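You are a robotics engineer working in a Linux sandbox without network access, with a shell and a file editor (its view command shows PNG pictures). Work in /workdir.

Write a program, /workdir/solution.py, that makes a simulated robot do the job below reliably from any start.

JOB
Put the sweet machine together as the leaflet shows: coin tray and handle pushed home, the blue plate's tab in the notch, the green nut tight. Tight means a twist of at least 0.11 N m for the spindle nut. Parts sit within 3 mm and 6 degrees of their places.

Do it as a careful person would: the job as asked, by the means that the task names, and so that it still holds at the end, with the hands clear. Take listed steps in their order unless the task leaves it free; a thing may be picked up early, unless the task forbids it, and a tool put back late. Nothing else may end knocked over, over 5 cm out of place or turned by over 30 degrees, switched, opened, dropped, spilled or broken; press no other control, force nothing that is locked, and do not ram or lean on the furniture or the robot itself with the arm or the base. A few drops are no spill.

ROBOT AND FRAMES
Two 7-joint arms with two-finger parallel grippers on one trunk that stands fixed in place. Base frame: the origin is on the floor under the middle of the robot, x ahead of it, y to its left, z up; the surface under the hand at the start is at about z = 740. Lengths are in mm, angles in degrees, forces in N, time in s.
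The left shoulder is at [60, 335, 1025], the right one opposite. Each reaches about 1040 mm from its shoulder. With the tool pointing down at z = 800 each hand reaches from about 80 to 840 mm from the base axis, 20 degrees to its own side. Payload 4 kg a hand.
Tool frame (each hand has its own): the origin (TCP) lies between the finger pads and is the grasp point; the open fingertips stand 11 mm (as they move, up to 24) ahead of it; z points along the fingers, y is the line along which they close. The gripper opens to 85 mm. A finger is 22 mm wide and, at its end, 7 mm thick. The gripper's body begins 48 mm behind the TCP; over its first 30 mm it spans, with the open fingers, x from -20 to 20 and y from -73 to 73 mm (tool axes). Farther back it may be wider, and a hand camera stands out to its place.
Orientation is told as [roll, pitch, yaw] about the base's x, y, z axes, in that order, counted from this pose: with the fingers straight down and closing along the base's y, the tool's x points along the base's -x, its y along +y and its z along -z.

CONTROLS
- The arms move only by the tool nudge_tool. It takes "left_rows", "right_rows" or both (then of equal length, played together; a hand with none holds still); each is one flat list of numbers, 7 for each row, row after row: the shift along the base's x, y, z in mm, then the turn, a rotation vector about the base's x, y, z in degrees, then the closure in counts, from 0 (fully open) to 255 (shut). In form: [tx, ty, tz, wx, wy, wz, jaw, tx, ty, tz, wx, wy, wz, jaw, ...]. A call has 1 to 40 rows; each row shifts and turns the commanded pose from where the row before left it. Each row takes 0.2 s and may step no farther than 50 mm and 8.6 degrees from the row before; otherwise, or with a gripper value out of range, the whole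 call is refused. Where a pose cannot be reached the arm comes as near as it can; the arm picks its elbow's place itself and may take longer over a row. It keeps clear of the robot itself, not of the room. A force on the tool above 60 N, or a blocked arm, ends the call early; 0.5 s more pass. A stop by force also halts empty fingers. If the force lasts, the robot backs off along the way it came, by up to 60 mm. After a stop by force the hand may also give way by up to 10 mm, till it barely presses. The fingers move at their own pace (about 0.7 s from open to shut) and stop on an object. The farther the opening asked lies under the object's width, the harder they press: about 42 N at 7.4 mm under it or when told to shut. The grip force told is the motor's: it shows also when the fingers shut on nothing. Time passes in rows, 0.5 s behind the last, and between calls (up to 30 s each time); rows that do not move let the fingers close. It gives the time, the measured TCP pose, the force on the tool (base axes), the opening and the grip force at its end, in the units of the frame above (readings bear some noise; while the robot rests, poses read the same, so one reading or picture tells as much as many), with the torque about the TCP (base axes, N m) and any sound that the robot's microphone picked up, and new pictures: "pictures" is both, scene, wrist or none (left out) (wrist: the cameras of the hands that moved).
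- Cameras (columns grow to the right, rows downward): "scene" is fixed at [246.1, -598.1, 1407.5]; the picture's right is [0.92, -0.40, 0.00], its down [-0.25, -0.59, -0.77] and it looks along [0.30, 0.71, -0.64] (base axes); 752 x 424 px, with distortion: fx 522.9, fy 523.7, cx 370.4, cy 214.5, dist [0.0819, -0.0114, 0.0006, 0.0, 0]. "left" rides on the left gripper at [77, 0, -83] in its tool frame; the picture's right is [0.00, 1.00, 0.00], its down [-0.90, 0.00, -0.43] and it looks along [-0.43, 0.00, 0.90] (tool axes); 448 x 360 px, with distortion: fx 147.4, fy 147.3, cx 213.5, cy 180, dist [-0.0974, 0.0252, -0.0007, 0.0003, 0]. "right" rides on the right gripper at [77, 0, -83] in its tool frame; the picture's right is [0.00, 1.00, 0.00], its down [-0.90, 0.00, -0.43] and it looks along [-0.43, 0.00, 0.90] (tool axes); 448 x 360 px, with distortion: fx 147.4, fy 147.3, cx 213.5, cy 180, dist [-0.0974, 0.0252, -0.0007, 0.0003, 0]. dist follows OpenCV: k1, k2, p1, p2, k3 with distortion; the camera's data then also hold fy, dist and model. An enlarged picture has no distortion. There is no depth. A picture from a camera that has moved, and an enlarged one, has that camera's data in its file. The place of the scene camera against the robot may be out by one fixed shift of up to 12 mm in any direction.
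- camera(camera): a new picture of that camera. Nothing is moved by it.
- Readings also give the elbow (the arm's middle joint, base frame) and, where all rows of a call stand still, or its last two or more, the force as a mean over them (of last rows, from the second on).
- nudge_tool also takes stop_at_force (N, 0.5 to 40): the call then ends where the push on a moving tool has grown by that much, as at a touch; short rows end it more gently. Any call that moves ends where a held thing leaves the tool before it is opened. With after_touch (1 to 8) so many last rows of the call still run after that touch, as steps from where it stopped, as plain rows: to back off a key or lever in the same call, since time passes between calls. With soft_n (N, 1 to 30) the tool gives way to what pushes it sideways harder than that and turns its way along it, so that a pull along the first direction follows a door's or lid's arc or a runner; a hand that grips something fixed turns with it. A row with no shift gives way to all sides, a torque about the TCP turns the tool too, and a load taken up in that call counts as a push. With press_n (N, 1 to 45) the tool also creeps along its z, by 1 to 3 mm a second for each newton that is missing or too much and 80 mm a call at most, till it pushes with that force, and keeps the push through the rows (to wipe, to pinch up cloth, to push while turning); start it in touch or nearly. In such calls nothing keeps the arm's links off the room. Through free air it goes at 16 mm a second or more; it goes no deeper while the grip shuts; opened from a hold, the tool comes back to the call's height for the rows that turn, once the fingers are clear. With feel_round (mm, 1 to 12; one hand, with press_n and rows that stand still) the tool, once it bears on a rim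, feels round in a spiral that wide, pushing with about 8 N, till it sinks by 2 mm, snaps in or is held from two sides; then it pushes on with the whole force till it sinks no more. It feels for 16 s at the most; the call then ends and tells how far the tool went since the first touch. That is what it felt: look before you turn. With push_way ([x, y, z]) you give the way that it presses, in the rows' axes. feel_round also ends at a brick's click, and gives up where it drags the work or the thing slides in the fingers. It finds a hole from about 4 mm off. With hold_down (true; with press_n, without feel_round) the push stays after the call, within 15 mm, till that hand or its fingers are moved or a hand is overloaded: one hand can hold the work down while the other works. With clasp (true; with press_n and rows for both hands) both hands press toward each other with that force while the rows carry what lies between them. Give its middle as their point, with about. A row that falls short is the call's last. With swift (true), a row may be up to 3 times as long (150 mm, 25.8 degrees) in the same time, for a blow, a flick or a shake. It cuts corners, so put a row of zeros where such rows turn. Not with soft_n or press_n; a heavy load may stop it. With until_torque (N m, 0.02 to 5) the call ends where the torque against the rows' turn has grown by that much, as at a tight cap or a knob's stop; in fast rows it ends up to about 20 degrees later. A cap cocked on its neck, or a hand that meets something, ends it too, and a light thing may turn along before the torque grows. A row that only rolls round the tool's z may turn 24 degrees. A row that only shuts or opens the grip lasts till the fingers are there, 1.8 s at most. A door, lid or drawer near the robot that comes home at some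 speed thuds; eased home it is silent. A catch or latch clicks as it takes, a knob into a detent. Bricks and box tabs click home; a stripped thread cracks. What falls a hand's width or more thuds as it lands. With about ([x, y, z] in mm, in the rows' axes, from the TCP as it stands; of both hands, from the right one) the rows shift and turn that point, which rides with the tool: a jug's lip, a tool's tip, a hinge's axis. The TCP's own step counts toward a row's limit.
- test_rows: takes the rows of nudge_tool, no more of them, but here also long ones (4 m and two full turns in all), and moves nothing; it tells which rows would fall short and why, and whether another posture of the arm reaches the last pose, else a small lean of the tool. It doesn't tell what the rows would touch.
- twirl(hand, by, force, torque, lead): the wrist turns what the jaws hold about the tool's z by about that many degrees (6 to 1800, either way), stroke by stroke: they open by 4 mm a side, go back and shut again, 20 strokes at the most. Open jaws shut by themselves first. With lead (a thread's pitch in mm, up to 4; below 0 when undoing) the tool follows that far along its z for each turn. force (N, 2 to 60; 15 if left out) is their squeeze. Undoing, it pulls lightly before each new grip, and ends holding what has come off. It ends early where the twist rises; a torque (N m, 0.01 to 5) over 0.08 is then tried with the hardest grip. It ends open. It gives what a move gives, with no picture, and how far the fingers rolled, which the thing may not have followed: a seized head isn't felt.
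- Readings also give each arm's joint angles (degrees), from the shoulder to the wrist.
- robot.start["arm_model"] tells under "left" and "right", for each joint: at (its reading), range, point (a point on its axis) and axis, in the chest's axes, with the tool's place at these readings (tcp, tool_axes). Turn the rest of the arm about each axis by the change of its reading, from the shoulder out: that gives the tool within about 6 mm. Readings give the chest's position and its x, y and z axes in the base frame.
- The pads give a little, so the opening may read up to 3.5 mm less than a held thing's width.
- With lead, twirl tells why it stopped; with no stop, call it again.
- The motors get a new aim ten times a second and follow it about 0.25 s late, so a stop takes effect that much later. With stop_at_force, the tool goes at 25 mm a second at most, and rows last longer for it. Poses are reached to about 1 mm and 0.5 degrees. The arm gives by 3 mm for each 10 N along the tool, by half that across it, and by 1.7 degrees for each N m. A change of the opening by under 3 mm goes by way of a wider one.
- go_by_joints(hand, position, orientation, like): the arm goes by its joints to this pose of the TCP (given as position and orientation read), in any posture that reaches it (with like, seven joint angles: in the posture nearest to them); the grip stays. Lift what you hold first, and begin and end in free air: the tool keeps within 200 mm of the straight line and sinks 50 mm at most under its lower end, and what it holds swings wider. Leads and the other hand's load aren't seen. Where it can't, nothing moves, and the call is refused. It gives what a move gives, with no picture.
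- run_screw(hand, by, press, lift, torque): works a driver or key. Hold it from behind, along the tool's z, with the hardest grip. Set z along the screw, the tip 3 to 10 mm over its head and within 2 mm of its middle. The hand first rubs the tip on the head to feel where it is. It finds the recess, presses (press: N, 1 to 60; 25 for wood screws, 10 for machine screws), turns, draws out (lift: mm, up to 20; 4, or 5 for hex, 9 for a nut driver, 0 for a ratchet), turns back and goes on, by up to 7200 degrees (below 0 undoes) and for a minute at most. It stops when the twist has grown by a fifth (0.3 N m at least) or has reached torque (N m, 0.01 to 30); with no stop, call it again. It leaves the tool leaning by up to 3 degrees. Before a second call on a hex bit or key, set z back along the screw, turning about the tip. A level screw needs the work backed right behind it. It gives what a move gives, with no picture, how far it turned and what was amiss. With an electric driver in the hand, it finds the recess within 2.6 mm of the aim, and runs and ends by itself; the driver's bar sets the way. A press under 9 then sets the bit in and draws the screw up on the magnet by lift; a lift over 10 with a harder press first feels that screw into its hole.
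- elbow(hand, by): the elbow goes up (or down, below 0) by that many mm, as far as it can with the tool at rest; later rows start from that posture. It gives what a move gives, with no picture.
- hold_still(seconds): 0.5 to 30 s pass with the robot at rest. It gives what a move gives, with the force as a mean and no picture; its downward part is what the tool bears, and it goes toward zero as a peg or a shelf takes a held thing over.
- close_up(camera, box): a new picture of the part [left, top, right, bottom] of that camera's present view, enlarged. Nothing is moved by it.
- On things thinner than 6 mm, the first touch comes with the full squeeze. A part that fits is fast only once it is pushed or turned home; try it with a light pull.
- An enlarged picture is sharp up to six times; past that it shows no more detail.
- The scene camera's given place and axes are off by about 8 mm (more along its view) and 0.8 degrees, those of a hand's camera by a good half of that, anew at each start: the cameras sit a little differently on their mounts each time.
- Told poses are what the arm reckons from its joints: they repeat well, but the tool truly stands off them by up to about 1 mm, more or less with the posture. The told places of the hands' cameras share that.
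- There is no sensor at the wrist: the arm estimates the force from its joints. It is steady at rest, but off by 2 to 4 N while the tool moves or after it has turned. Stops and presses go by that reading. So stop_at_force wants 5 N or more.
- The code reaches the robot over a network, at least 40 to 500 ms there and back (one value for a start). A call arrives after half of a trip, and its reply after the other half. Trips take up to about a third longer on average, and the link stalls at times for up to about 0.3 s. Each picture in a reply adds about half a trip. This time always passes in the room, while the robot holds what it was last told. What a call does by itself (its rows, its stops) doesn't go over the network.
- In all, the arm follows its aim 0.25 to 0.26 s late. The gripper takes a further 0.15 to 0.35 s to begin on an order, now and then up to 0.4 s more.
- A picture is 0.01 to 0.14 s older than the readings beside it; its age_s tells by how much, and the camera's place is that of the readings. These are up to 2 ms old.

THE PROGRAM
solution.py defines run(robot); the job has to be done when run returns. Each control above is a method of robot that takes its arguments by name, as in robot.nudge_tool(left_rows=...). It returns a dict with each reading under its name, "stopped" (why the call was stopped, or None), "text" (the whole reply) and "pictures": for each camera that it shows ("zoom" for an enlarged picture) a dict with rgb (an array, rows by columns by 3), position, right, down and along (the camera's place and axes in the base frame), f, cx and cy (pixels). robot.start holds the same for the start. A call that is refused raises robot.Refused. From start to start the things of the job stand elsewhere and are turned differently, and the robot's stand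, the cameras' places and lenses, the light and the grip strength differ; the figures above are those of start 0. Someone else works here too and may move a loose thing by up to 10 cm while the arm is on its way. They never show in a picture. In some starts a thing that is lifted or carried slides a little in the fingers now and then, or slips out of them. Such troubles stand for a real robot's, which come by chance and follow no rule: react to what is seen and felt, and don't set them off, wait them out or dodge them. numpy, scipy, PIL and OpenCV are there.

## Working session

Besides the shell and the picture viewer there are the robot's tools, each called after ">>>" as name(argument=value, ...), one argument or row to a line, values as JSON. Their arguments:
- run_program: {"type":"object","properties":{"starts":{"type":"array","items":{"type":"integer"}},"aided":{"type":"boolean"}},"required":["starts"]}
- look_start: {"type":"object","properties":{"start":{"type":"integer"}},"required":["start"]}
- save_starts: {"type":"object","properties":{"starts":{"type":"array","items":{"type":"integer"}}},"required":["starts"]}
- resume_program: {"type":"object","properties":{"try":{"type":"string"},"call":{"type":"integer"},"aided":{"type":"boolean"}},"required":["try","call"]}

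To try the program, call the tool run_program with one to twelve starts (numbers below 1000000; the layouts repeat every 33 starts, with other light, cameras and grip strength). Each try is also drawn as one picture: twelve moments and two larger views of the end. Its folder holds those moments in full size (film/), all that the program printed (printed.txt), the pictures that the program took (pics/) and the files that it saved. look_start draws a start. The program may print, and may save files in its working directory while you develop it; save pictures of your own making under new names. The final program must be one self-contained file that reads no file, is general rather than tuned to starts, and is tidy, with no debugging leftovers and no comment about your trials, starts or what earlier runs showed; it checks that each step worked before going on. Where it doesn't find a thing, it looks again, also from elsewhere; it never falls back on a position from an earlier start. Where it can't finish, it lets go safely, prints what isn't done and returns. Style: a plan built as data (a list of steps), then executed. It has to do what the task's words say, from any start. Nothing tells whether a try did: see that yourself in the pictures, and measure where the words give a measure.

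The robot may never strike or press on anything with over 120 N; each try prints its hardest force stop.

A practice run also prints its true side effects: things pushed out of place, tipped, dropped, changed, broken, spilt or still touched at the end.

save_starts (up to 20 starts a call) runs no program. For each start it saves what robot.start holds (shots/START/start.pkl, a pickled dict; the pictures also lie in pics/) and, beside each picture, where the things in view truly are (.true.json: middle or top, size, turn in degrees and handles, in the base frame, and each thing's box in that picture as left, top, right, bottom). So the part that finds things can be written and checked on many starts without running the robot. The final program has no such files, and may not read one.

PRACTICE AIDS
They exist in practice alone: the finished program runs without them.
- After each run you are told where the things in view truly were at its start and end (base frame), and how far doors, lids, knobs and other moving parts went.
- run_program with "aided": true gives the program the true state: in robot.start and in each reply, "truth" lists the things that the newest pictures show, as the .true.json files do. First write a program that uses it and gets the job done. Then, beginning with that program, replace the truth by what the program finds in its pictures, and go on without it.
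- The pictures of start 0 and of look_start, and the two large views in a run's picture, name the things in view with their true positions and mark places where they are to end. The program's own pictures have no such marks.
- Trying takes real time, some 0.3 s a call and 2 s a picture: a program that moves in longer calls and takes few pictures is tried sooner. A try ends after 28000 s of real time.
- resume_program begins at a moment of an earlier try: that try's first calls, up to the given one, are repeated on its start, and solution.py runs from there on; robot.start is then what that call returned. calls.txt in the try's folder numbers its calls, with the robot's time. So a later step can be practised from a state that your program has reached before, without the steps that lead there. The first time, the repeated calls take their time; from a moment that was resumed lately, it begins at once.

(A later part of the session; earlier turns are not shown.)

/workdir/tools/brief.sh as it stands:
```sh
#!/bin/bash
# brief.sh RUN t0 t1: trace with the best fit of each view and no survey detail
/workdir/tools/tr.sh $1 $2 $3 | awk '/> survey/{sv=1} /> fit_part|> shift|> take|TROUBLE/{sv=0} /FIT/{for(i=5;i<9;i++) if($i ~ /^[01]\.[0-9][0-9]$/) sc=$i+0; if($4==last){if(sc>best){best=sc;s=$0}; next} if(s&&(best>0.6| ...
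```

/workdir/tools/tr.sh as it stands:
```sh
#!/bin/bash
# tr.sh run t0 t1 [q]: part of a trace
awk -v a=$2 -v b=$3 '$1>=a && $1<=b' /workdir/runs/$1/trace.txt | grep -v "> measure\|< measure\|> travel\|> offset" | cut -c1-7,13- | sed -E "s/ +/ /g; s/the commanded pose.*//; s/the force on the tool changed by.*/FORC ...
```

```bash
cd /workdir && tools/brief.sh 057_start99 0 2000 | head -90
```

```text
 0 0 > recover
 701.6 1 . n r 1 [0 0 0] -> [645.8 -250 866.8] [-2.7 -52.2 92.7] e [-0.2 0.2 -0.4] F [-0 -2 -1] Tz -0.09 g 80.9 0 
 703.6 2 . n r 7 [-0.5 -43.5 33.7] -> [645.1 -293.7 901] [-2.7 -52.2 92.7] e [-0.4 -0 0.1] F [-1 0 -1] Tz -0.17 g 80.9 0 
 707.7 4 . n r 17 [-175.5 -196.3 109.1] -> [470.1 -489.4 1009.4] [0.1 -0.1 -179.7] e [0.1 0.6 -0.6] F [-2 -2 -4] Tz -0.2 g 80.9 0 
 711.2 6 . n l 14 [186 -327.6 18.4] -> [655.7 162.3 1028.6] [-0.1 10 163.8] e [-0.6 -0.1 0.2] F [-0 -0 -1] Tz -0.24 g 85.2 0 
 711.2 7 FIT v0 lid 0.10 [657.1 162.4 950] y-97.6 l2.2 n1 TRUE d[14.1 350.4] y-139 l149 z704
 711.2 7 SEATING lid 0.10 True
 711.2 7 > survey
 719.2 13 > sightings . base [616 -34.1 740] y0 l0 ([-0 9 0] y0 l0.0)
 719.2 13 < sightings .
 719.2 13 FIT v2 base 1.13 [618.1 -18.8 740.4] y-97.6 l0 n3 TRUE d[1.2 0.4] y-98 l0 z740
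 719.2 14 > sightings . lid [641.5 -190 740] y0 l0 ([-0 -0 0] y0 l0.0,[10.8 0 26.4] y0 l30.0,[-11.1 0 43.4] h180 t31.0)
 719.2 14 < sightings .
 719.2 14 FIT v3 lid 0.78 [654 -185.8 783.5] h7.8 t31 n3 TRUE d[11 2.2] y-139 l149 z704
 719.2 15 > sightings . spindle nut [425.8 -210.2 740] y0 l0 ([-0 -0 0] y0 l0.0)
 719.2 15 < sightings .
 719.2 15 FIT v4 spindle nut 1.02 [427.6 -207.9 740] y13.6 l0 n3 TRUE d[0.6 0.1] y-76 l0 z740
 733.9 21 > sightings . globe [654.5 161.6 740] y0 l0 ([-0 -0 0] y0 l0.0)
 733.9 21 < sightings .
 733.9 21 FIT v6 globe 1.13 [656.2 162.2 739.6] y0.6 l0 n1 TRUE d[0.2 0.2] y-91 l0 z740
 738.7 25 > sightings . base [615.7 -37.7 740] y0 l0 ([-0 9 0] y0 l0.0)
 738.7 25 < sightings .
 738.7 25 FIT v8 base 1.15 [617 -17.3 739.4] y-7.8 l0 n3 TRUE d[7.8 -8.3] y-98 l0 z740
 755.3 34 > sightings . base [663 -193.2 740] y0 l0 ([-0 9 0] y0 l0.0)
 755.3 34 < sightings .
 755.3 35 > sightings . lid [642.1 -188 740] y0 l0 ([-0 -0 0] y0 l0.0,[10.8 0 26.4] y0 l30.0,[-11.1 0 43.4] h180 t31.0)
 755.3 35 < sightings .
 755.3 35 FIT v12 lid 0.84 [644.1 -187.6 766.4] y-167.2 l30 n3 TRUE d[1.1 0.4] y-139 l149 z704
 765.5 39 > sightings . base [628.9 -218.3 740] y0 l0 ([-0 9 0] y0 l0.0)
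 765.5 39 < sightings .
 765.5 40 > sightings . lid [643 -189.5 740] y0 l0 ([-0 -0 0] y0 l0.0,[10.8 0 26.4] y0 l30.0,[-11.1 0 43.4] h180 t31.0)
 765.5 40 < sightings .
 765.5 40 FIT v15 lid 0.74 [654.2 -185.5 783.4] h15 t31 n3 TRUE d[11.2 2.5] y-139 l149 z704
 765.5 41 > sightings . spindle nut [426.1 -207.9 740] y0 l0 ([-0 -0 0] y0 l0.0)
 765.5 41 < sightings .
 765.5 41 FIT v16 spindle nut 1.13 [427.8 -207.4 740] y13.8 l0 n3 TRUE d[0.8 0.6] y-76 l0 z740
 775.9 45 > sightings . base [618.1 -27.6 740] y0 l0 ([-0 9 0] y0 l0.0)
 775.9 45 < sightings .
 775.9 45 FIT v18 base 1.19 [618.2 -18.7 740.4] y82.6 l0 n3 TRUE d[19.1 -1.9] y-98 l0 z740
 775.9 45 TROUBLE found no lid
 775.9 45 > recover
 780.7 46 . n r 1 [0 0 0] -> [370.5 19.9 1019.5] [0.1 10.2 -179.9] e [0.5 -0.1 -0.5] F [-2 -3 -3] Tz 0.06 g 85.2 0 
 782.7 47 . n r 7 [-9.6 0 54.2] -> [360.9 19.6 1074.3] [0.1 10.2 -179.9] e [0.5 -0.4 0.1] F [1 -2 -1] Tz 0.04 g 85.2 0 
 785.7 49 . n r 11 [242.2 97.6 -45.8] -> [603.3 116.7 1028.5] [0.4 10 -140.1] e [0.6 -0.9 0.1] F [-0 -2 -3] Tz -0.08 g 85.2 0 
 785.7 50 FIT v19 lid 0.13 [655.6 162 941.8] y-97.5 l0.5 n1 TRUE d[12.6 350] y-139 l149 z704
 785.7 50 SEATING lid 0.13 True
 785.7 50 > survey
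 789.1 54 > sightings . base [616 -34.2 740] y0 l0 ([-0 9 0] y0 l0.0)
 789.1 54 < sightings .
 789.1 54 FIT v21 base 1.14 [618.2 -18.9 740.4] y-97.6 l0 n3 TRUE d[1.3 0.3] y-98 l0 z740
 789.1 55 > sightings . lid [641.6 -190 740] y0 l0 ([-0 -0 0] y0 l0.0,[10.8 0 26.4] y0 l30.0,[-11.1 0 43.4] h180 t31.0)
 789.1 55 < sightings .
 789.1 55 FIT v22 lid 0.87 [643.4 -187.4 767] y103.7 l31 n3 TRUE d[0.4 0.6] y-139 l149 z704
 789.1 56 > sightings . spindle nut [425.8 -210.2 740] y0 l0 ([-0 -0 0] y0 l0.0)
 789.1 56 < sightings .
 789.1 56 FIT v23 spindle nut 1.03 [427.5 -207.9 740] y13.9 l0 n3 TRUE d[0.5 0.1] y-76 l0 z740
 823.1 62 > sightings . globe [654.5 161.6 740] y0 l0 ([-0 -0 0] y0 l0.0)
 823.1 62 < sightings .
 823.1 62 FIT v25 globe 1.14 [656.3 162.1 739.6] y0.6 l0 n1 TRUE d[0.3 0.1] y-91 l0 z740
 823.1 62 > stand_up lid
 823.1 62 > shift_aside lid . .
 823.1 62 > take lid .
 829.7 64 . n l 13 [-20 310 -60] -> [470.2 490.8 1009.6] [0.2 0.2 179.9] e [0.2 0.8 -0.4] F [-0 1 1] Tz -0.19 g 85.2 0 
 834.4 66 . n r 17 [192 307.3 -139.9] -> [662.4 -182.2 869.4] [1.2 -11.1 -169.3] e [0.4 0.5 -0.7] F [-1 -3 -1] Tz -0.27 g 46.3 0 
 834.4 67 FIT v26 lid 0.89 [644.5 -187.6 766] y-24.6 l28.8 n3 TRUE d[1.5 0.4] y-139 l149 z704
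 837.2 69 . n r 5 [0.4 3.6 -0.2] -> [662.8 -179.1 869.4] [1.2 -10.9 -159.4] e [0.4 0 -0.6] F [-0 -4 -1] Tz -0.24 g 46.3 0 
 837.2 70 FIT v27 lid 0.89 [644.9 -187.2 766.7] y-27.4 l31 n3 TRUE d[1.9 0.8] y-139 l149 z704
 839.8 72 . n r 5 [1.4 -4.8 -0.4] -> [664.4 -184 868.8] [1.3 -10.9 -173] e [0.6 -0.1 -0.8] F [-2 -3 -2] Tz -0.05 g 46.3 0 
 839.8 73 FIT v28 lid 0.87 [644.8 -187.9 766.1] y-36.3 l31 n3 TRUE d[1.8 0.1] y-139 l149 z704
 842.3 75 . n r 5 [0.2 -3.7 -0.6] -> [664.3 -187.3 868.9] [1.4 -10.9 177.9] e [0.3 0.3 -0.1] F [-1 -2 -3] Tz -0.15 g 46.3 0 
 842.3 76 FIT v29 lid 0.89 [644.7 -187.4 765.8] y-23 l31 n3 TRUE d[1.7 0.6] y-139 l149 z704
 842.3 76 TROUBLE the lid does not stay put
 842.3 76 > recover
 843.9 77 . n r 1 [0 0 0] -> [664.3 -187.3 868.8] [1.4 -10.9 177.9] e [0.3 0.3 -0.2] F [-2 -2 -3] Tz -0.14 g 46.3 0 
 845.9 78 . n r 7 [10.5 0.8 54] -> [674.9 -186.6 921.8] [1.4 -10.9 177.9] e [0.4 0.2 -1.2] F [-2 -2 -1] Tz -0.2 g 46.3 0 
 845.9 78 > survey
 849.5 82 > sightings . base [616.8 -30.3 740] y0 l0 ([-0 9 0] y0 l0.0)
 849.5 82 < sightings .
 849.5 82 FIT v31 base 1.14 [618 -18.8 740.4] y-97.6 l0 n3 TRUE d[1.1 0.4] y-98 l0 z740
 849.5 83 > sightings . lid [641.6 -190.1 740] y0 l0 ([-0 -0 0] y0 l0.0,[10.8 0 26.4] y0 l30.0,[-11.1 0 43.4] h180 t31.0)
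 849.5 83 < sightings .
 849.5 83 FIT v32 lid 0.87 [643.4 -187.3 767.3] y101 l31.1 n3 TRUE d[0.4 0.7] y-139 l149 z704
 849.5 84 > sightings . spindle nut [425.8 -210.2 740] y0 l0 ([-0 -0 0] y0 l0.0)
 849.5 84 < sightings .
 849.5 84 FIT v33 spindle nut 1.02 [427.6 -208 740] y-30.7 l0 n3 TRUE d[0.6 0] y-76 l0 z740
 887 90 > sightings . globe [654.5 161.6 740] y0 l0 ([-0 -0 0] y0 l0.0)
 887 90 < sightings .
 887 90 FIT v35 globe 1.14 [656.3 162.2 739.6] y0.7 l0 n1 TRUE d[0.3 0.2] y-91 l0 z740
 887 90 > stand_up lid
 887 90 > shift_aside lid . .
```

View /workdir/runs/057_start99/film.png

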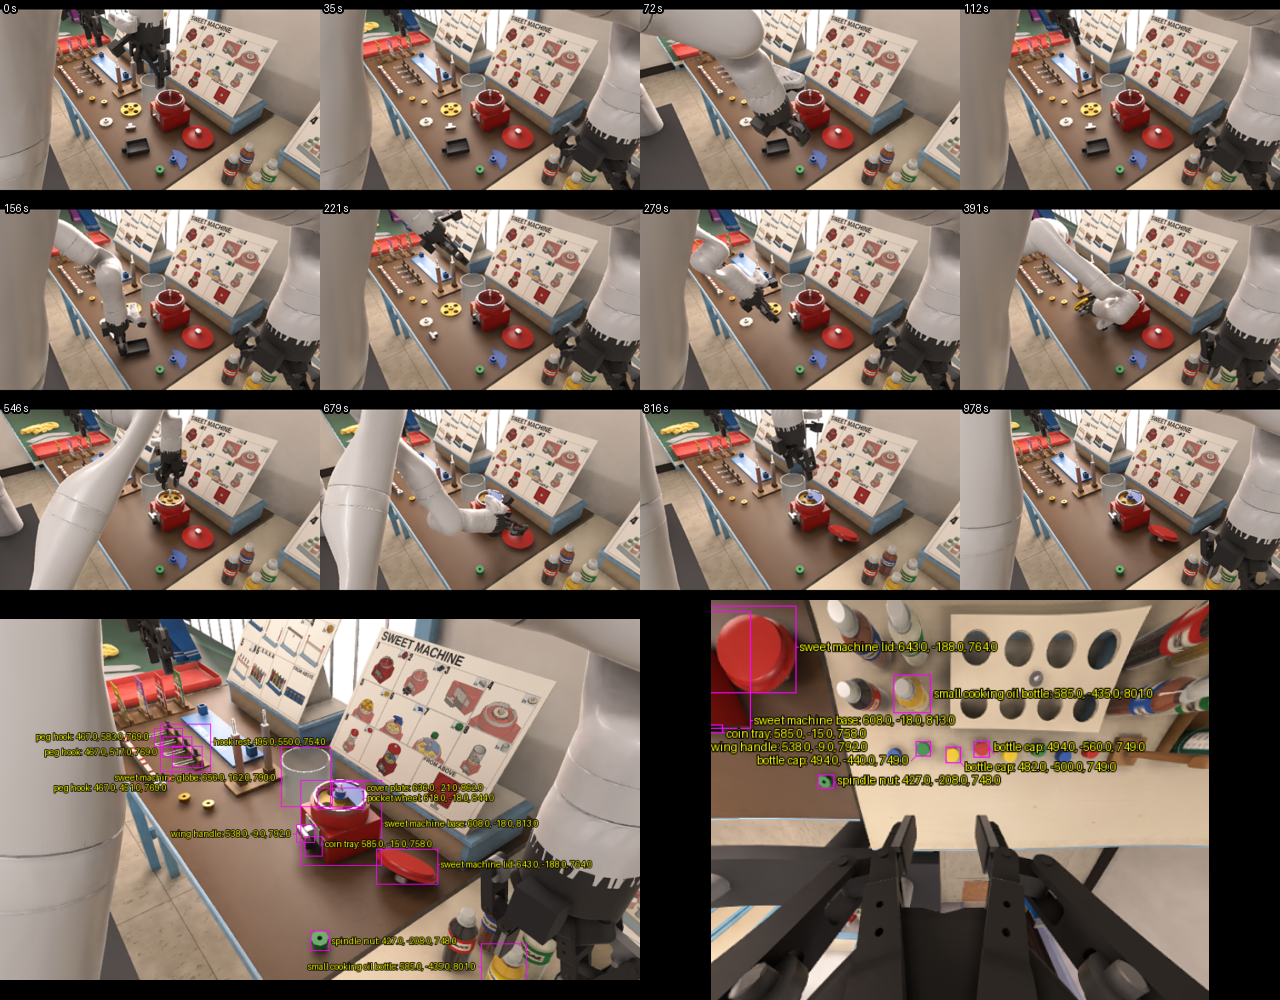

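```bash
cd /workdir && cat src/f_task.py
```

```text
# ---------------------------------------------------------------- the work

Load = namedtuple("Load", "part grasp held")
Gate = namedtuple("Gate", "before after")

# Where each part is lined up and where it is then brought, as shifts from its seat.
GATES = {
    TRAY: [Gate((0, -83.5, 1.2), (0, 0, 0.1))],
    HANDLE: [Gate((0, -18, 0), (0, 0, 0))],
    GEAR: [Gate((0, 0, 73), (0, 0, 0))],
    WHEEL: [Gate((0, 0, 55), (0, 0, 0))],
    PLATE: [Gate((0, 0, 33), (0, 0, 20)), Gate((0, 0, 8), (0, 0, 0))],
    NUT: [Gate((0, 0, 18), (0, 0, 7.5))],
    GLOBE: [Gate((0, 0, 15.5), (0, 0, 0))],
    LID: [Gate((0, 0, 11), (0, 0, 0))],
}
ENTRIES = {TRAY: (0, -RUNS[TRAY], 1.2), HANDLE: (0, -RUNS[HANDLE], 0), GLOBE: (0, 0, 58)}

# Sideways shifts at which a part is tried at a gate, in turn.
TRIES = [(0, 0), (0, 0.9), (0, -0.9), (0.8, 0), (-0.8, 0), (0, 1.8), (0, -1.8), (0.8, 1), (-0.8, -1), (-0.8, 1),
         (0.8, -1), (0, 2.7), (0, -2.7), (1.6, 0), (-1.6, 0)]

# How a part may have slid between the fingers: across them, along them, and tipped.
SLIDES, SINKS, TIPS = np.arange(-10.5, 11, 1.5), np.arange(-7.5, 8, 2.5), (-15, -10, -6, -3, 0, 3, 6, 10, 15)

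STATIONS = [("right", pointing((490, -120, 1070), 0, 11)), ("left", pointing((490, 180, 1070), 0, 11)),
            ("left", pointing((600, 150, 1050), 0, 20)), ("left", pointing((400, 330, 1050), 0, 15)),
            ("right", pointing((600, -130, 1050), 0, 20)), ("right", pointing((400, -290, 1050), 0, 15)),
            ("right", pointing((370, 20, 1020), 0, 10))]
# Heading from the arm's own bearing, tilt and height of the views that measure a camera's mount.
MOUNT_VIEWS = ((0, 20, 280), (-85, 0, 200), (-85, 15, 80), (0, 0, 80), (85, 15, 80), (85, 0, 200))

PITCH, THREAD, TIGHT = 1.25, 6 * 360, 0.11
ROLL_LIMIT = 155
EMPTY_GAP = 1.5


def entry_of(part):
    return ENTRIES.get(part, GATES[part][0].before)


def host_of(part):
    return GLOBE if part is LID else BASE


class Assembly:
    def __init__(self, robot):
        self.robot = robot
        self.arms = {side: Arm(robot, side) for side in ("right", "left")}
        self.layout = Layout(list(self.arms.values()))
        self.frames = self.layout.frames
        self.arm, self.load, self.doubtful, self.screwed = None, None, None, 0.0
        self.fitted, self.calibrated, self.kept_free = [], [], ~self.layout.strange
        self.lifted, self.lost = set(), set()

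    def loose(self):
        return [part for part in PARTS if part is not BASE and part not in self.fitted]

    # ------------------------------------------------------------ moving

    def use(self, arm):
        """Makes an arm the working one; the other goes out of the way."""
        if arm is not self.arm:
            for self.arm in self.arms.values():
                if self.arm is not arm:
                    self.travel(self.arm.rest)
            self.arm = arm

    def way_to(self, goal):
        """A path up, across and down to a tool pose that the arm can follow from its posture, if there is one."""
        arm, step = self.arm, 22 if self.load else 35
        goal, body = arm.within_reach(goal), hand_skin(round(max(arm.opening, arm.gap)))
        if self.load:
            body = np.vstack([body, carry(self.load.held, self.load.part.skin)])
        for winding in arm.windings(goal):
            across = self.layout.lifted_clear([arm.aim] + between(arm.aim, goal, step, winding), body, bool(self.load))
            path = [arm.within_reach(tool) for ends in pairwise([arm.aim, *across, goal, goal])
                    for tool in between(*ends, 1.3 * step)]
            if arm.can_follow(path):
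                return path
        return None

    def travel(self, goal):
        """Goes through free air to a tool pose, unwinding the arm first where it needs that."""
        arm = self.arm
        if length(arm.aim[:3, 3] - arm.tool[:3, 3]) > 3:
            arm.aim = arm.tool
        path = self.way_to(goal) if self.load or not arm.is_wound() else None
        if not path:
            arm.unwind()
            path = self.way_to(goal)
        self.checked(arm.follow(path) if path else "the arm finds no way to go")

    def checked(self, stopped):
        """Raises where a move was stopped or the fingers no longer hold their part as they should."""
        if self.load and abs(self.arm.gap - self.load.grasp.grip.width) > 3.5:
            raise Trouble(f"the {self.load.part.name} is not firm in the fingers")
        if stopped:
            raise Trouble(stopped)

    # ------------------------------------------------------------ looking

    def view_of(self, part, frame, margin=15):
        screens = self.layout.screens(part)
        if self.load and self.load.part is not part and self.load.part.opaque:
            screens.append((self.load.part.bulk, self.arm.tool @ self.load.held))
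        return self.arm.look_at(carry(frame, part.middle), part.size + margin, screens)

    def place(self, part, frame):
        """Notes where a part is; what is fitted to the base moves with it."""
        if part is BASE:
            for rider in self.fitted:
                self.frames[rider] = frame @ inverse(self.frames[BASE]) @ self.frames[rider]
        self.frames[part] = frame

    def sightings(self, view, part, spot, rests):
        """The ways in which a part may lie at a spot, as far as a view bears them out.

        From above an upturned nut shows the upright outline as well, so there a fallen pose wins a near tie.
        A part that was lifted and has since been missed may be perched on something.
        """
        spread, depths = (ON_TABLE, (0,)) if self.arm in self.calibrated else (UPRIGHT, (-9, 0, 9))
        for rest, depth in product(rests, depths):
            (score, frame), fallen = recognise(view, part, raised(spot, depth) @ rest, 15, spread), lean_of(rest) > 1
            if score > (CERTAIN if fallen else SURE):
                yield Sighting(score * (1.13 if fallen and part is NUT else 1), at_height(frame, TABLE + rest[2, 3]))
        if part in self.lost:
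            yield recognise_perched(view, part, [spot @ perch for perch in part.perches])

    def search(self, part, wide, to_beat=0.0):
        """Looks closely at the likeliest places in a wide view; gives the merit of the best find so far."""
        rests = part.rests if part in self.lifted else part.rests[:1]
        options = candidates(wide, part, rests)
        for option in options[:3]:
            middle = carry(option.frame, part.middle)
            if (option.score > max(0.15, 0.7 * options[0].score, to_beat) and abs(middle[1] - wide.camera[1, 3]) < 200
                    and not any(length(middle[:2] - carry(frame, other.middle)[:2]) < 0.7 * other.radius
                                for other, frame in self.frames.items() if other.radius > part.radius)):
                view = self.view_of(part, option.frame)
                for score, frame in self.sightings(view, part, flat(*middle[:2], TABLE), rests):
                    if option.score * score > to_beat and (part is BASE or view.shows(carry(frame, part.skin)).mean() > 0.6):
                        to_beat = option.score * score
                        self.place(part, frame)
        return to_beat

    def survey(self):
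        """Finds the base and every loose part, from as many places as that takes."""
        merits, views = {part: 0.0 for part in [BASE] + self.loose()}, []
        for side, station in STATIONS:
            self.use(self.arms[side])
            self.arm.opening = 85
            self.travel(station)
            views.append(self.arm.look_wide())
            merits = {part: self.search(part, views[-1], merit) for part, merit in merits.items()}
            missing = [part for part in merits if not merits[part] and not (part is BASE and GEAR in self.fitted)]
            if len(views) > 1 and not missing:
                return self.layout.map_table(views)
        self.lost |= self.lifted & set(missing)
        raise Trouble("found no " + ", no ".join(part.name for part in missing))

    def measure(self, part, swing=20):
        """Looks at a part where it should be, else round about; gives how far it was from there."""
        before = self.frames[part]
        view = self.view_of(part, before)
        found = recognise(view, part, before, 15, swing=swing)
        if part in self.lost:
            found = best([found, recognise_perched(view, part, [before], swing)])
        if found.score > SURE:
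            self.place(part, found.frame)
        elif part in self.fitted or not self.search(part, self.arm.look_wide()):
            self.lost |= self.lifted.intersection([part], self.loose())
            raise Trouble(f"the {part.name} is not where it was")
        return length(carry(self.frames[part], part.skin) - carry(before, part.skin)).max()

    def measure_load(self):
        """Looks how the held part lies in the fingers; one that goes in from the front has to hang level."""
        part, tool = self.load.part, self.arm.tool
        before = tool @ self.load.held
        view, pivot = self.view_of(part, before, 8), before @ self.load.grasp.grip.pivot

        def best_of(spread, sinks=(0,), tips=(0,)):
            guesses = [shifted(pivot, (x, 0, z, 0, tip, 0)) @ before for x, z, tip in product(SLIDES, sinks, tips)]
            return best_fit(view, part, [before] + likeliest(view, part, guesses), spread, pivot)

        if part in RUNS:
            found, needed = best_of(HELD_LEVEL), max(0.65, best_of(HELD_TIPPED, tips=TIPS).score - 0.2)
        else:
            found, needed = best_fit(view, part, [before], HELD_ANYHOW, pivot), 0.5
            if found.score < 0.9:
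                found = best_of(HELD_ANYHOW, SINKS, TIPS)
        if found.score < needed:
            raise Trouble(f"the {part.name} does not lie in the fingers as it should")
        self.load = self.load._replace(held=inverse(tool) @ found.frame)

    def calibrate(self, side):
        """Finds how a hand's camera sits on its mount, from views all round one part."""
        arm = self.arms[side]
        self.use(arm)
        part = min((WHEEL, PLATE), key=lambda target: length(self.frames[target][:3, 3] - arm.shoulder))
        frame, views = self.frames[part], []
        middle = carry(frame, part.middle)
        for heading, tilt, height in MOUNT_VIEWS:
            tool = pointing(middle, arm.bearing(pointing(middle)) + heading, tilt) @ flat(x=-height / 4, z=-height)
            while self.layout.crowding(arm.within_reach(tool), 85) > 0.3:
                tool = raised(tool, 15)
            self.travel(raised(tool, 10))
            views.append(self.view_of(part, frame, 20))
        frame, change = fit(views, part, frame, ON_TABLE + MOUNT_PLAY, (12, 10, 8, 6, 4, 3, 2, 1.3, 0.8, 0.5, 0.5))
        for view in views:
            view.camera = view.camera @ pose(change[6:9], change[9:])
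        if min(agreement(view, part, frame) for view in views) < 0.5:
            raise Trouble(f"the {side} camera's views of the {part.name} disagree")
        arm.mount = arm.mount @ pose(change[6:9], change[9:])
        self.calibrated.append(arm)

    # ------------------------------------------------------------ taking and putting down

    def take(self, part, choose):
        """Grips a part by the grasp that choose gives for where it lies, after a close look."""
        for _ in range(4):
            grasp = choose()
            if np.isinf(grasp.cost):
                raise Trouble(f"cannot get at the {part.name}")
            self.use(grasp.arm)
            self.arm.opening = grasp.grip.opening
            back = RUN_UP + 10 if lean_of(self.frames[part]) > 45 else 0
            self.travel(raised(self.frames[part] @ grasp.grip.tool @ flat(z=-back), HOVER))
            if self.measure(BASE if part in RUNS and part in self.fitted else part) < 8:
                break
        else:
            raise Trouble(f"the {part.name} does not stay put")
        tool = self.frames[part] @ grasp.grip.tool
        self.arm.settle(self.arm.within_reach(tool @ flat(z=-RUN_UP)), tool[:3, 2])
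        self.checked(self.arm.move(tool, 5, stop_at_force=14))
        self.arm.open(0)
        x, _, z = carry(inverse(self.arm.tool), tool[:3, 3])
        self.load = Load(part, grasp, pose((x, 0, z)) @ inverse(grasp.grip.hold))
        self.checked(None)

    def lift(self):
        del self.frames[self.load.part]
        self.lifted.add(self.load.part)
        self.lost.discard(self.load.part)
        self.checked(self.arm.move(raised(self.arm.aim, 12), 4))

    def let_go(self):
        """Eases off, opens the fingers and draws them clear."""
        arm, load = self.arm, self.load
        self.place(load.part, arm.tool @ load.held)
        self.load = None
        give = (arm.tool - arm.aim)[:3, 3]
        if np.abs(give).max() > 1:
            arm.move(pose(give - np.clip(give, -0.7, 0.7)) @ arm.aim)
        self.draw_back(load.grasp.grip.opening)

    def draw_back(self, opening):
        arm = self.arm
        arm.open(opening)
        self.checked(arm.follow([arm.within_reach(arm.aim @ flat(z=-back)) for back in (3, 8, 16, 28, 42, HOVER, HOVER)]))

    def put_down(self, spot):
        self.travel(raised(spot, 40) @ inverse(self.load.held))
        self.arm.move(raised(spot, -1) @ inverse(self.load.held), 4, stop_at_force=12)
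        self.checked(None)
        part = self.load.part
        self.let_go()
        self.frames[part] = spot
        if lean_of(spot) < 1:
            self.measure(part)
        else:
            self.survey()

    def seat(self, part):
        return flat(*self.frames[host_of(part)][:2, 3], TABLE, yaw_of(self.frames[BASE])) @ part.seat

    def fitting_grasp(self, part, frame):
        route = [self.seat(part) @ pose(shift) for shift in (entry_of(part), GATES[part][-1].after)]
        return self.layout.best_grasp(part, frame, route, self.arm)

    def shift_aside(self, part, suits=lambda spot: True, rests=(0,)):
        """Moves a part to the nearest free spot that suits, turned so that it is easy to take again."""
        for spot in chain(*(self.layout.free_spots(part, self.frames[part], self.kept_free, rest) for rest in rests)):
            def choose():
                return self.layout.best_grasp(part, self.frames[part], [spot], self.arm)

            if choose().cost < np.inf and suits(spot):
                self.take(part, choose)
                self.lift()
                return self.put_down(spot @ self.load.grasp.spin)
        raise Trouble(f"no room to move the {part.name} to")

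    def stand_up(self, part):
        """Brings a fallen part upright, by way of its other rests where one grip cannot do it."""
        def effort(frame):
            goals = [flat(*carry(frame, part.middle)[:2], TABLE, yaw) @ rest
                     for rest, yaw in product(part.rests, (90, 180, 270)) if lean_of(rest) < lean_of(frame) - 60]
            return min((self.layout.best_grasp(part, frame, [goal], self.arm).cost for goal in goals), default=0)
< truncated lines 298-330 >
...)) / 12) + 2)[1:])

        def costs(arm, grip):
            each = np.array([arm.strain(raised(frame @ grip.tool, 25))
                             + self.layout.crowding(frame @ grip.tool, grip.opening, BASE) for frame in course()])
            return each[np.isfinite(np.cumsum(each))]

        def choose():
            options = [(arm, grip, costs(arm, grip)) for arm, grip in product(self.arms.values(), BASE.grips)]
            return min((Grasp(grip.cost + each.max() - len(each) / 2 if len(each) > 1 else np.inf, arm, grip, None)
                        for arm, grip, each in options), key=lambda grasp: grasp.cost)

        self.take(BASE, choose)
        arm, grip = self.arm, self.load.grasp.grip
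        path = [arm.aim]
        for frame in course()[:len(costs(arm, grip))]:
            path += between(path[-1], raised(frame @ grip.tool, 4), 5, turn_step=5)
        arm.follow(path + [raised(path[-1], -4)], stop_at_force=38)
        self.let_go()
        self.place(BASE, flat(*self.frames[BASE][:2, 3], TABLE, yaw_of(self.frames[BASE])))
        self.measure(BASE, swing=40)

    # ------------------------------------------------------------ fitting

    def fit_part(self, part):
        """Takes a part, lines it up by eye and slides it onto its seat."""
        if lean_of(self.frames[part]) > 45:
            self.stand_up(part)
        if part not in self.fitted and np.isinf(self.fitting_grasp(part, self.frames[part]).cost):
            self.shift_aside(part, lambda spot: self.fitting_grasp(part, spot).cost < np.inf)
        self.take(part, lambda: self.fitting_grasp(part, self.frames[part]))
        self.doubtful = part
        started = part in self.fitted
        if started:
            self.fitted.remove(part)
            del self.frames[part]
        else:
            self.lift()
            self.bring()
        home = started and part in RUNS and self.push(self.tool_at((0, 0, 0)), self.seat(part)[:3, 1]) < 2.2
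        if not home and not all(self.pass_gate(gate) for gate in GATES[part]):
            self.arm.move(self.tool_at(entry_of(part)), 5)
            raise Trouble(f"the {part.name} does not go in")
        self.fitted.append(part)
        self.let_go()
        if part in RUNS and not started:
            return self.keep_home(part, leeway=1.5)
        self.verify(part, GATES[part][-1].after)
        self.doubtful = None

    def keep_home(self, part, leeway=2.9):
        """Looks at a part that was pushed in, and pushes it again unless it is home."""
        self.doubtful = part
        if part in self.fitted and self.is_home(part, (0, 0, 0), leeway):
            self.doubtful = None
        else:
            self.fit_part(part)

    def tool_at(self, shift):
        """The tool's pose that has the held part at a shift from its seat."""
        return self.seat(self.load.part) @ pose(shift) @ self.load.grasp.spin @ inverse(self.load.held)

    def bring(self):
        """Carries the held part to where its way in begins, with a look at it and at what it goes onto."""
        arm, part = self.arm, self.load.part
        up, back = {TRAY: (50, 15), HANDLE: (45, 15), GLOBE: (15, 0)}.get(part, (22, part.radius + 10))
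        for _ in range(3):
            entry = self.tool_at(entry_of(part))
            self.travel(pose(up * UP - back * around(heading_of(entry))) @ entry)
            if self.measure(host_of(part)) < 10:
                break
        self.measure_load()
        entry = self.tool_at(entry_of(part))
        self.checked(arm.move(arm.within_reach(raised(entry, 12))) or arm.move(entry, 5))

    def pass_gate(self, gate):
        """Slides the held part through a gate, trying a little to the side where it catches; tells if it went."""
        arm = self.arm
        self.checked(arm.move(self.tool_at(gate.before), 5))
        for x, y in TRIES:
            self.measure_load()
            start, goal = self.tool_at(gate.before), self.tool_at(gate.after)
            way = unit(goal[:3, 3] - start[:3, 3])
            aside = x * start[:3, 1] + y * np.cross(way, start[:3, 1])
            arm.settle(pose(aside) @ start, way)
            arm.move(pose(aside + 6.5 * way) @ start, 2)
            self.checked(None)
            entered = (arm.aim - arm.tool)[:3, 3] @ way < 1.6
            if entered and self.push(pose(aside) @ goal, way) < (3.5 if self.load.part in RUNS else 2.2):
                return True
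            self.checked(arm.move(pose(aside) @ start, 4))
        return False

    def push(self, goal, way):
        """Pushes the held part gently along a way, a little past a tool pose; gives how far it stayed short."""
        self.arm.move(pose((3.5 if self.load.part in RUNS else 1.5) * way) @ goal, 4, stop_at_force=12)
        self.checked(None)
        return (goal - self.arm.tool)[:3, 3] @ way

    def seating(self, part, expected=None):
        """Looks for a part on its way into the base, first in the pose expected; tells if it is there."""
        seat, way = self.seat(part), np.array(GATES[part][0].before, float)
        spread = IN_FRONT if part in RUNS else ON_RIM if part in (GLOBE, LID) else ON_SPINDLE

        def best_of(view, guesses):
            sightings = [best_fit(view, part, [guess], spread, guess) for guess in guesses]
            return best(seen for seen in sightings if carry(inverse(seat), seen.frame[:3, 3]) @ unit(way) > -4.5)

        found = NOTHING if expected is None else best_of(self.view_of(part, expected), [expected])
        if found.score < CERTAIN:
            view = self.view_of(part, seat @ pose(way / 2), 10 + length(way) / 3)
            guesses = [guess for share in np.linspace(0, 1, int(length(way) / 3) + 2)
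                       for guess in turned(part, seat @ pose(share * way), 0 if part in RUNS else 180, (0, 0, 0))]
            found = best([found, best_of(view, likeliest(view, part, guesses))])
        _log('SEATING', part.name, '%.2f' % found.score, expected is None)
        if found.score < (SURE if expected is None else 0.6):
            return False
        self.place(part, found.frame)
        return True

    def face(self, part, anew=False):
        """Has a camera look at a part's seat, from a new place if need be, and measures the base from there."""
        def station(arm):
            if part in RUNS:
                return arm.within_reach(self.frames[BASE] @ pointing((0, -170, 105), 90, 30))
            over = self.seat(part)[:3, 3] + (part.skin[:, 2].max() + entry_of(part)[2] + 35) * UP
            return arm.within_reach(pointing(over, arm.bearing(pointing(over)), 10))

        if anew or part in RUNS:
            self.use(min(self.arms.values(), key=lambda arm: arm.strain(station(arm)) + 2 * (arm is not self.arm)))
            if np.isinf(self.arm.strain(station(self.arm))):
                raise Trouble(f"cannot get a view of the {part.name}'s place")
            self.arm.opening = 85
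            self.travel(station(self.arm))
        if part not in (GLOBE, LID):
            self.measure(BASE)

    def is_home(self, part, wanted, leeway):
        """Looks whether a part has come all the way to the shift wanted from its seat."""
        self.face(part)
        seat = self.seat(part) @ pose(wanted)
        expected = seat if part in RUNS else seat @ flat(yaw=yaw_of(inverse(seat) @ self.frames[part]))
        if not self.seating(part, expected):
            raise Trouble(f"the {part.name} is not to be seen in its place")
        relative = inverse(seat) @ self.frames[part]
        marks = part.skin[part.skin[:, 1] > 50] if part is PLATE else part.skin
        short = np.max((carry(relative, marks) - marks) @ unit(np.array(GATES[part][0].before)))
        angle = abs(yaw_of(relative)) if part is PLATE else lean_of(relative)
        _log('VERIFY', part.name, _f(relative[:3, 3]), _f(turn_of(relative)), '%.1f' % short)
        return short < leeway and angle < 5.5 and (part in RUNS or length(relative[:2, 3]) < 2.3)

    def verify(self, part, wanted=(0, 0, 0)):
        if not self.is_home(part, wanted, 4 if part in (GEAR, WHEEL, NUT) else 2.9):
            raise Trouble(f"the {part.name} does not sit right")

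    def over_nut(self, arm):
        """The tool's pose on the nut's flats that leaves the most room to screw it down."""
        nut = flat(*self.frames[BASE][:2, 3], self.frames[NUT][2, 3], yaw_of(self.frames[NUT]))
        return min((nut @ grip.tool for grip in NUT.grips if not grip.cost),
                   key=lambda tool: abs(wrap(heading_of(tool) - arm.bearing(tool) - 110)))

    def sunk(self, angle=0.0):
        """How far the nut has gone down its thread once it is turned on by an angle."""
        return PITCH * min(self.screwed + angle, THREAD) / 360

    def stroke(self, top):
        """Turns the nut on as far as the wrist or the nut goes; tells if it stopped and bore the twist.

        The twist is read from how much the torque drops as the fingers open, which is free of the reading's drift.
        """
        arm, grip = self.arm, NUT.grips[0]
        arm.settle(raised(top, -self.sunk()), -UP)
        arm.open(0)
        if abs(arm.gap - grip.width) > 3.5:
            raise Trouble("the nut is not between the fingers")
        left = max(THREAD - self.screwed, 0)
        free, most, angles = left - 90, min(left + 25, ROLL_LIMIT - arm.roll), [0.0]
        while angles[-1] < most:
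            angles.append(min(most, angles[-1] + (15 if angles[-1] < free else 2)))
        press = 0 if self.screwed else 1.5
        stopped = arm.follow([raised(top, -self.sunk(angle) - press) @ flat(yaw=angle) for angle in angles],
                             until_torque=0.7 if free > most else 0.35)
        if stopped:
            arm.follow([arm.aim @ flat(yaw=angle) for angle in (0.5, 1, 1.5, 2, 2, 2)])
        twist = arm.twist
        arm.open(grip.opening)
        self.screwed += wrap(heading_of(top) - heading_of(arm.aim) - most / 2) + most / 2
        _log('STROKE %.0f relief %.2f' % (self.screwed, twist - arm.twist), bool(stopped))
        if length((arm.tool - top)[:2, 3]) > 4:
            raise Trouble("the hand has strayed from the nut")
        return twist - arm.twist > 2.5 * TIGHT and (bool(stopped) or self.screwed > THREAD + 5)

    def tighten(self):
        """Screws the nut down, stroke by stroke, till it is tight."""
        self.use(min(self.arms.values(), key=lambda arm: length(arm.wrist(self.over_nut(arm))) - 10 * (arm is self.arm)))
        arm = self.arm
        arm.opening = NUT.grips[0].opening
        self.travel(raised(self.over_nut(arm), 30))
        if self.measure(BASE) > 8 or not self.seating(NUT, self.frames[NUT]):
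            raise Trouble("the nut is not where it was")
        self.checked(arm.move(self.over_nut(arm), 5, stop_at_force=14))
        top, firm = raised(self.over_nut(arm), self.sunk()), 0
        for _ in range(30):
            firm = firm + 1 if self.stroke(top @ flat(yaw=heading_of(top) - heading_of(arm.aim))) else 0
            if firm >= (1 if self.screwed > THREAD - 5 else 3):
                break
            back = NUT.period * ((ROLL_LIMIT + arm.roll) // NUT.period)
            self.checked(arm.follow([arm.aim @ flat(yaw=-angle) for angle in np.linspace(0, back, 15)]))
        else:
            raise Trouble("the nut does not come tight")
        self.draw_back(arm.opening)
        self.verify(NUT)
        self.verify(PLATE)

    def stand_back(self):
        for self.arm in (self.arm, *self.arms.values()):
            self.travel(self.arm.rest)

    # ------------------------------------------------------------ mishaps

    def free_hand(self):
        """Puts down what the working hand holds, and draws the fingers clear."""
        arm, load = self.arm, self.load
        if load and load.part not in self.frames and arm.gap > EMPTY_GAP:
            self.load = load._replace(grasp=load.grasp._replace(grip=load.grasp.grip._replace(width=arm.gap)))
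            for spot in self.layout.free_spots(load.part, arm.tool @ load.held, self.kept_free):
                tool = spot @ inverse(load.held)
                if arm.strain(tool) + self.layout.crowding(tool, load.grasp.grip.opening) < 3:
                    return self.put_down(spot)
        self.load = None
        with suppress(Trouble):
            self.draw_back(load.grasp.grip.opening if load else arm.opening or NUT.grips[0].opening)

    def recover(self):
        """Frees the hand after a mishap and looks the machine and the table over afresh."""
        self.free_hand()
        part = self.doubtful
        if part:
            self.fitted = [other for other in self.fitted if other is not part]
            self.frames.pop(part, None)
            with suppress(Trouble):
                self.face(part, anew=True)
                if self.seating(part):
                    self.fitted.append(part)
        self.survey()
        if part not in self.fitted:
            self.doubtful = None
        if len(self.calibrated) == len(self.arms) and not self.fitted:
            self.make_room()


Step = namedtuple("Step", "what action arguments")

PLAN = [
    Step("find the parts", Assembly.survey, ()),
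    Step("measure the left camera's mount", Assembly.calibrate, ("left",)),
    Step("measure the right camera's mount", Assembly.calibrate, ("right",)),
    Step("measure where the parts lie", Assembly.survey, ()),
    Step("make room in front of the base", Assembly.make_room, ()),
    Step("push the coin tray home", Assembly.fit_part, (TRAY,)),
    Step("bring the spindle within reach", Assembly.make_room, ()),
    Step("see that the coin tray is still home", Assembly.keep_home, (TRAY,)),
    Step("push the wing handle home", Assembly.fit_part, (HANDLE,)),
    Step("put the drive gear on the spindle", Assembly.fit_part, (GEAR,)),
    Step("put the pocket wheel on the spindle", Assembly.fit_part, (WHEEL,)),
    Step("put the cover plate on, its tab in the notch", Assembly.fit_part, (PLATE,)),
    Step("put the nut on the spindle", Assembly.fit_part, (NUT,)),
    Step("tighten the nut", Assembly.tighten, ()),
    Step("see that the wing handle is still home", Assembly.keep_home, (HANDLE,)),
    Step("put the globe on", Assembly.fit_part, (GLOBE,)),
    Step("put the lid on", Assembly.fit_part, (LID,)),
    Step("take the hands away", Assembly.stand_back, ()),
]
ATTEMPTS = 8


def run(robot):
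    job = Assembly(robot)
    for number, step in enumerate(PLAN):
        for attempt in range(ATTEMPTS):
            try:
                if attempt:
                    job.recover()
                step.action(job, *step.arguments)
                break
            except (Trouble, robot.Refused) as trouble:
                print(f"{step.what}: {trouble}")
        else:
            with suppress(Trouble, robot.Refused):
                job.free_hand()
                job.stand_back()
            print("Not done: " + "; ".join(left.what for left in PLAN[number:]))
            return
    print("The sweet machine is put together.")
```

```bash
cd /workdir && cat src/b_parts.py && sed -n 294,335p src/f_task.py
```

```text
# ---------------------------------------------------------------- the hand and the parts

TABLE = 740.0


def fingertip(gap):
    """How far the fingertips stand ahead of the TCP at this opening."""
    return np.sqrt(57.15 ** 2 - (gap / 2 - 5.7) ** 2) - 32.7


def finger_shape(gap, margin=0.0):
    tip = fingertip(gap) + margin
    links = ((11, 6.5, -37.5, 0), (7, 12, -44, -7), (14, 33, -56, -44))
    return [bar(half + margin, *sorted(side * (gap / 2 + np.array([-margin, thick + margin]))), tip + back, tip + front)
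            for side in (-1, 1) for half, thick, back, front in links]


@lru_cache(maxsize=None)
def hand_skin(gap):
    """Points on the hand, its camera and its wrist, in the tool frame."""
    knuckle = 62 + gap * 11 / 85
    return skin(finger_shape(gap) + [
        bar(18, -knuckle, knuckle, -100, -56), bar(20, -42, 42, -56, -48), box(-57, -30, -18, 18, -124, -82),
        box(30, 100, -18, 18, -116, -82), box(0, 80, -46, 46, -172, -140), Disc(46, -260, -100)], 16)


def pointing(position=(0, 0, 0), heading=0.0, tilt=0.0):
    """A tool pose: the camera stands out toward the heading, and the fingers lean that way by tilt."""
    return flat(*position, heading) @ pose(turn=(0, -tilt, 0)) @ pose(turn=(180, 0, 0))


# Tool is where the fingers shut and hold is where they then are, both in the part's frame.
Grip = namedtuple("Grip", "tool hold pivot width opening cost")


def grips(tip, width, opening, headings, tilts, period=360):
    """Tool poses in a part's frame with the fingertips at tip; the first tilt is liked best."""
    def grip(spin, heading, tilt):
        rise = 0.12 * abs(tilt) if abs(tilt) <= 90 else 0
        tool = flat(yaw=spin) @ pointing(tip + rise * UP, heading, tilt) @ flat(z=-fingertip(width))
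        return Grip(tool, tool, flat(yaw=spin) @ flat(*tip, heading), width, opening, min(abs(tilt - tilts[0]) / 20, 1))

    return list(starmap(grip, product(range(0, 360, period), headings, tilts)))


def edge_grips(tip, width, opening, slant):
    """Grips with one finger under the edge of an upturned disc, which swings into line with the fingers."""
    def tool(spin, heading, lean):
        return flat(yaw=spin) @ pose(tip, (0, lean, 0)) @ pointing(heading=heading) @ flat(z=-fingertip(width))

    return [Grip(tool(spin, heading, 90 + slant), tool(spin, heading, 90), None, width, opening, 0)
            for spin, heading in product(range(15, 360, 30), (90, 270))]


def leaning(axis, *leans):
    return [pose(turn=lean * np.array(axis)) for lean in leans]


class Part:
    """A shape standing on z = 0, its colour, how it is held and where it sits in the base's frame.

    Clarity is the share of its edges that a picture shows as a rule.
    The shape repeats every period degrees about z; with a period of 0 it is round.
    Lookalikes are the shifts and turns after which it shows much the same edges.
    Falls are the turns by which it may come to lie otherwise; the rescues are the grips to stand it up again.
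    Ends are the ways up in which it is the same.
    """

    def __init__(self, name, shape, colour, clarity, period, holds, seat=(0, 0, 0), bulk=None, opaque=True,
                 lookalikes=(), falls=(), rescues=(), ends=(flat(),)):
        self.name, self.shape, self.colour, self.clarity, self.period = name, shape, colour, clarity, period
        self.grips, self.rescues, self.seat = holds, list(rescues), pose(seat)
        self.bulk, self.opaque = bulk or shape, opaque
        self.lookalikes, self.ends, self.skin = lookalikes, ends, skin(self.bulk, 10)
        self.middle = (self.skin.min(0) + self.skin.max(0)) / 2
        self.radius = length((self.skin - self.middle)[:, :2]).max()
        self.size = length(self.skin - self.middle).max()
        self.rests = [flat(*-self.middle[:2])] + [self.resting(turn) for turn in falls]
        self.perches = [self.resting(pose(turn=lean * around(way)) @ rest)
                        for rest, lean, way in product(self.rests, (10, 25), np.arange(0.0, 360, 60))]

    def resting(self, turn):
        """The pose in which the part, turned so, touches z = 0 with its middle over the origin."""
        return flat(*-carry(turn, self.middle)[:2], -carry(turn, self.skin)[:, 2].min()) @ turn


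# Ranges of log(green), log(red / green) and log(blue / green), each counted from the table's.
RED = ((-1.2, 0.2), (0.4, 1.6), (-0.1, 0.4))
YELLOW = ((0.35, 1.3), (-0.4, 0.15), (-1.3, -0.2))
BLUE = ((-0.4, 0.7), (-1.0, -0.35), (0.5, 1.1))
GREEN = ((-0.3, 0.9), (-1.2, -0.5), (-0.5, -0.05))
WHITE = ((0.55, 1.6), (-0.38, -0.09), (0.06, 0.32))
CHROME = ((0.3, 1.6), (-0.38, -0.07), (0.06, 0.32))
GLASS = ((0.1, 1.3), (-0.35, -0.09), (0.08, 0.3))
BLACK = ((-1.2, 0.1), (-0.35, -0.1), (0.11, 0.32))
BARE = ((-0.7, 0.45), (-0.08, 0.12), (-0.1, 0.08))

TEETH = [Block(carry(flat(yaw=spin), [(24, -3.06, 0), (28.1, -0.96, 0), (28.1, 0.96, 0), (24, 3.06, 0)]), 0, 8)
         for spin in range(0, 360, 15)]
POCKETS = [bore(10.8, centre) for centre in 31 * around(np.arange(0.0, 360, 90))]
SPINDLE_TOP, RING_TOP, SHAFT_END = 145.0, 119.0, -80.0

BASE = Part(
    "base",
    [bar(62, -62, 62, 2.5, 75, fillet=1), Disc(61, 75, 107, [bore(49.3)]),
     Disc(53.85, 107, RING_TOP, [bore(49.3), bar(10, 45, 56, 106, 120)]), Disc(4.15, 75, SPINDLE_TOP, fillet=1.5),
     bar(29.9, -64, -62, 33, 73), bar(4, SHAFT_END, -62, 49, 57, fillet=0.8), box(36, 55.2, -64.8, -62, 37, 62)],
    RED, 0.75, 360, grips(55 * around(45.0) + 81 * UP, 13.5, 34, (-45, 135), (0, 20), 90))
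TRAY = Part(
    "coin tray",
    [bar(29.2, -29.8, 49.6, 1.1, 21, [bar(26.9, -27.5, 47.3, 3, 30)], 1.2),
     bar(33.9, -33.3, -30.4, 0, 26, fillet=0.8), bar(4.85, -50, -33.3, 1, 20, fillet=1.5)],
    BLACK, 0.62, 360,
    grips((0, -43.3, 4), 10, 32, (90,), (38,)) + grips((0, -48.5, 3), 10, 32, (90, 270), (0,))
    + grips((0, 8, 6), 58, 78, (90, 270), (0,)),
    seat=(0, -31.6, 5.3),
    lookalikes=[way_round @ flat(x, y, 0, yaw) for way_round in (flat(), flat(y=18, yaw=180))
                for x, y, yaw in 2.4 * np.vstack([np.zeros(3), np.eye(3), -np.eye(3)])])
HANDLE = Part(
    "wing handle",
    [bar(22, -14.15, -1.45, 0.25, 15.7, fillet=4.3), bar(7.92, -1.5, 14, 0.15, 15.85)],
    CHROME, 0.55, 360,
    grips((0, -4.7, 1.9), 44, 62, (90,), (18, 30)) + grips((0, -7, 2.5), 44, 62, (90, 270), (0, 20, -20))
    + grips((0, 0, 2.5), 28, 44, (0, 180), (0, 20, -20)),
    seat=(0, -79.7, 45))
GEAR = Part(
    "drive gear",
    [Disc(25.6, 0, 8, [bore(5.05)]), Disc(11, 8, 18, [bore(5.05)])] + TEETH,
    WHITE, 0.58, 15, grips((0, 0, 9.2), 22, 40, (0,), (0, 15), 30),
    seat=(0, 0, 75), bulk=[Disc(27, 0, 8), Disc(11, 8, 18, [bore(5)])],
    falls=leaning((0, 1, 0), 55, 180), rescues=grips((-9, 0, 7), 55, 74, (0,), (-118,), 30))
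WHEEL = Part(
    "pocket wheel",
    [Disc(47, 0, 10, [bore(5.03)] + POCKETS), Disc(12, 10, 22, [bore(5.03)])],
    YELLOW, 0.85, 90, grips((0, 0, 11.3), 24, 42, (0,), (0, 20), 30), seat=(0, 0, 93),
    falls=leaning((0, 1, 0), -30, 180), rescues=edge_grips((32, 0, 3), 12, 28, 32))
PLATE = Part(
    "cover plate",
    [Block(47 * around(np.linspace(12.66, 167.34, 21)), 0, 3), bar(7.75, 40, 53, 0, 3),
     Disc(16, 0, 3, [bore(5)]), Disc(11, 3, 15, [bore(5)])],
    BLUE, 0.85, 360, grips((0, 0, 4.2), 22, 40, (0,), (0, 20), 30), seat=(0, 0, 115),
    falls=leaning((1, 0, 0), -50, -171), rescues=grips((0, 4, 2), 32, 48, (270,), (-105,))
    + grips((0, -4, 7), 32, 46, (90, 270), (180, 165, -165)))
NUT = Part(
    "spindle nut",
    [Block(15 * around(np.arange(0.0, 360, 45)), 3.6, 16, [bore(4.3)]), Disc(8, 0, 3.6, [bore(4.3)])],
    GREEN, 0.78, 45, grips((0, 0, 3.1), 28, 44, (22.5,), (0, 20), 45), seat=(0, 0, 130),
    falls=[turn @ flat(yaw=22.5) for turn in leaning((0, 1, 0), 90, 180)],
    rescues=grips((0, 0, 3.1), 28, 44, (22.5,), (60, -30, 90, -90), 45)
    + grips((0, 0, 9.3), 28, 44, (22.5,), (150,), 45) + grips((0, 0, 5.7), 28, 44, (22.5,), (-120,), 45))
GLOBE = Part(
    "globe",
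    [Disc(58.15, 0, 100.2, [bore(54.65)])],
    GLASS, 0.68, 0, grips((55.8, 0, 75.6), 5, 34, (90, 270), (0, 15), 30), seat=(0, 0, 107), opaque=False,
    falls=leaning((0, 1, 0), 90), rescues=grips((55.8, 0, 75.6), 5, 34, (90, 270), (-15,), 30),
    ends=(flat(), pose((0, 0, 100.2), (180, 0, 0))))
LID = Part(
    "lid",
    [Disc(60.85, 7.8, 13.65, fillet=1.5), Disc(12.6, 28, 43.1, fillet=2.4), Disc(53, 0, 7.8)],
    RED, 0.88, 0, grips((0, 0, 26), 26, 46, (0,), (0, 20), 30), seat=(0, 0, 199.3),
    falls=leaning((0, 1, 0), -30, 149), rescues=edge_grips((44, 0, 8), 18, 40, 5))
PARTS = (BASE, LID, GLOBE, WHEEL, PLATE, GEAR, TRAY, NUT, HANDLE)


        def effort(frame):
            goals = [flat(*carry(frame, part.middle)[:2], TABLE, yaw) @ rest
                     for rest, yaw in product(part.rests, (90, 180, 270)) if lean_of(rest) < lean_of(frame) - 60]
            return min((self.layout.best_grasp(part, frame, [goal], self.arm).cost for goal in goals), default=0)

        self.frames[part] = min((self.frames[part] @ end for end in part.ends), key=effort)
        for _ in part.rests:
            self.shift_aside(part, lambda spot: effort(spot) < np.inf, range(len(part.rests)))
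            if lean_of(self.frames[part]) < 45:
                return
        raise Trouble(f"the {part.name} does not come upright")

    # ------------------------------------------------------------ the base

    def make_room(self):
        """Brings the base within reach with its front to the robot, and clears the tray's way."""
        for _ in range(10):
            stand = self.layout.best_stand(self.loose())
            if stand.frame is None:
                raise Trouble("there is no place for the base")
            self.kept_free = stand.room
            stays = stand.frame is self.frames[BASE]
            for part in stand.blockers:
                self.shift_aside(part)
            self.kept_free = np.zeros_like(stand.room)
            if stays:
                return
            if not stand.blockers:
                self.drag(stand.frame)
        raise Trouble("the base does not go where it is needed")

    def drag(self, stand):
        """Slides the base by its rim toward a stand, first shifting and then turning it, as far as one grip allows."""
        def course():
            halfway = flat(*stand[:3, 3], yaw_of(self.frames[BASE]))
            return (glide(self.frames[BASE], halfway, int(length(stand[:3, 3] - self.frames[BASE][:3, 3]) / 15) + 2)
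                    + glide(halfway, stand, int(abs(wrap(yaw_of(stand) - yaw_of(halfway))) / 12) + 2)[1:])

        def costs(arm, grip):
            each = np.array([arm.strain(raised(frame @ grip.tool, 25))
                             + self.layout.crowding(frame @ grip.tool, grip.opening, BASE) for frame in course()])
            return each[np.isfinite(np.cumsum(each))]
```

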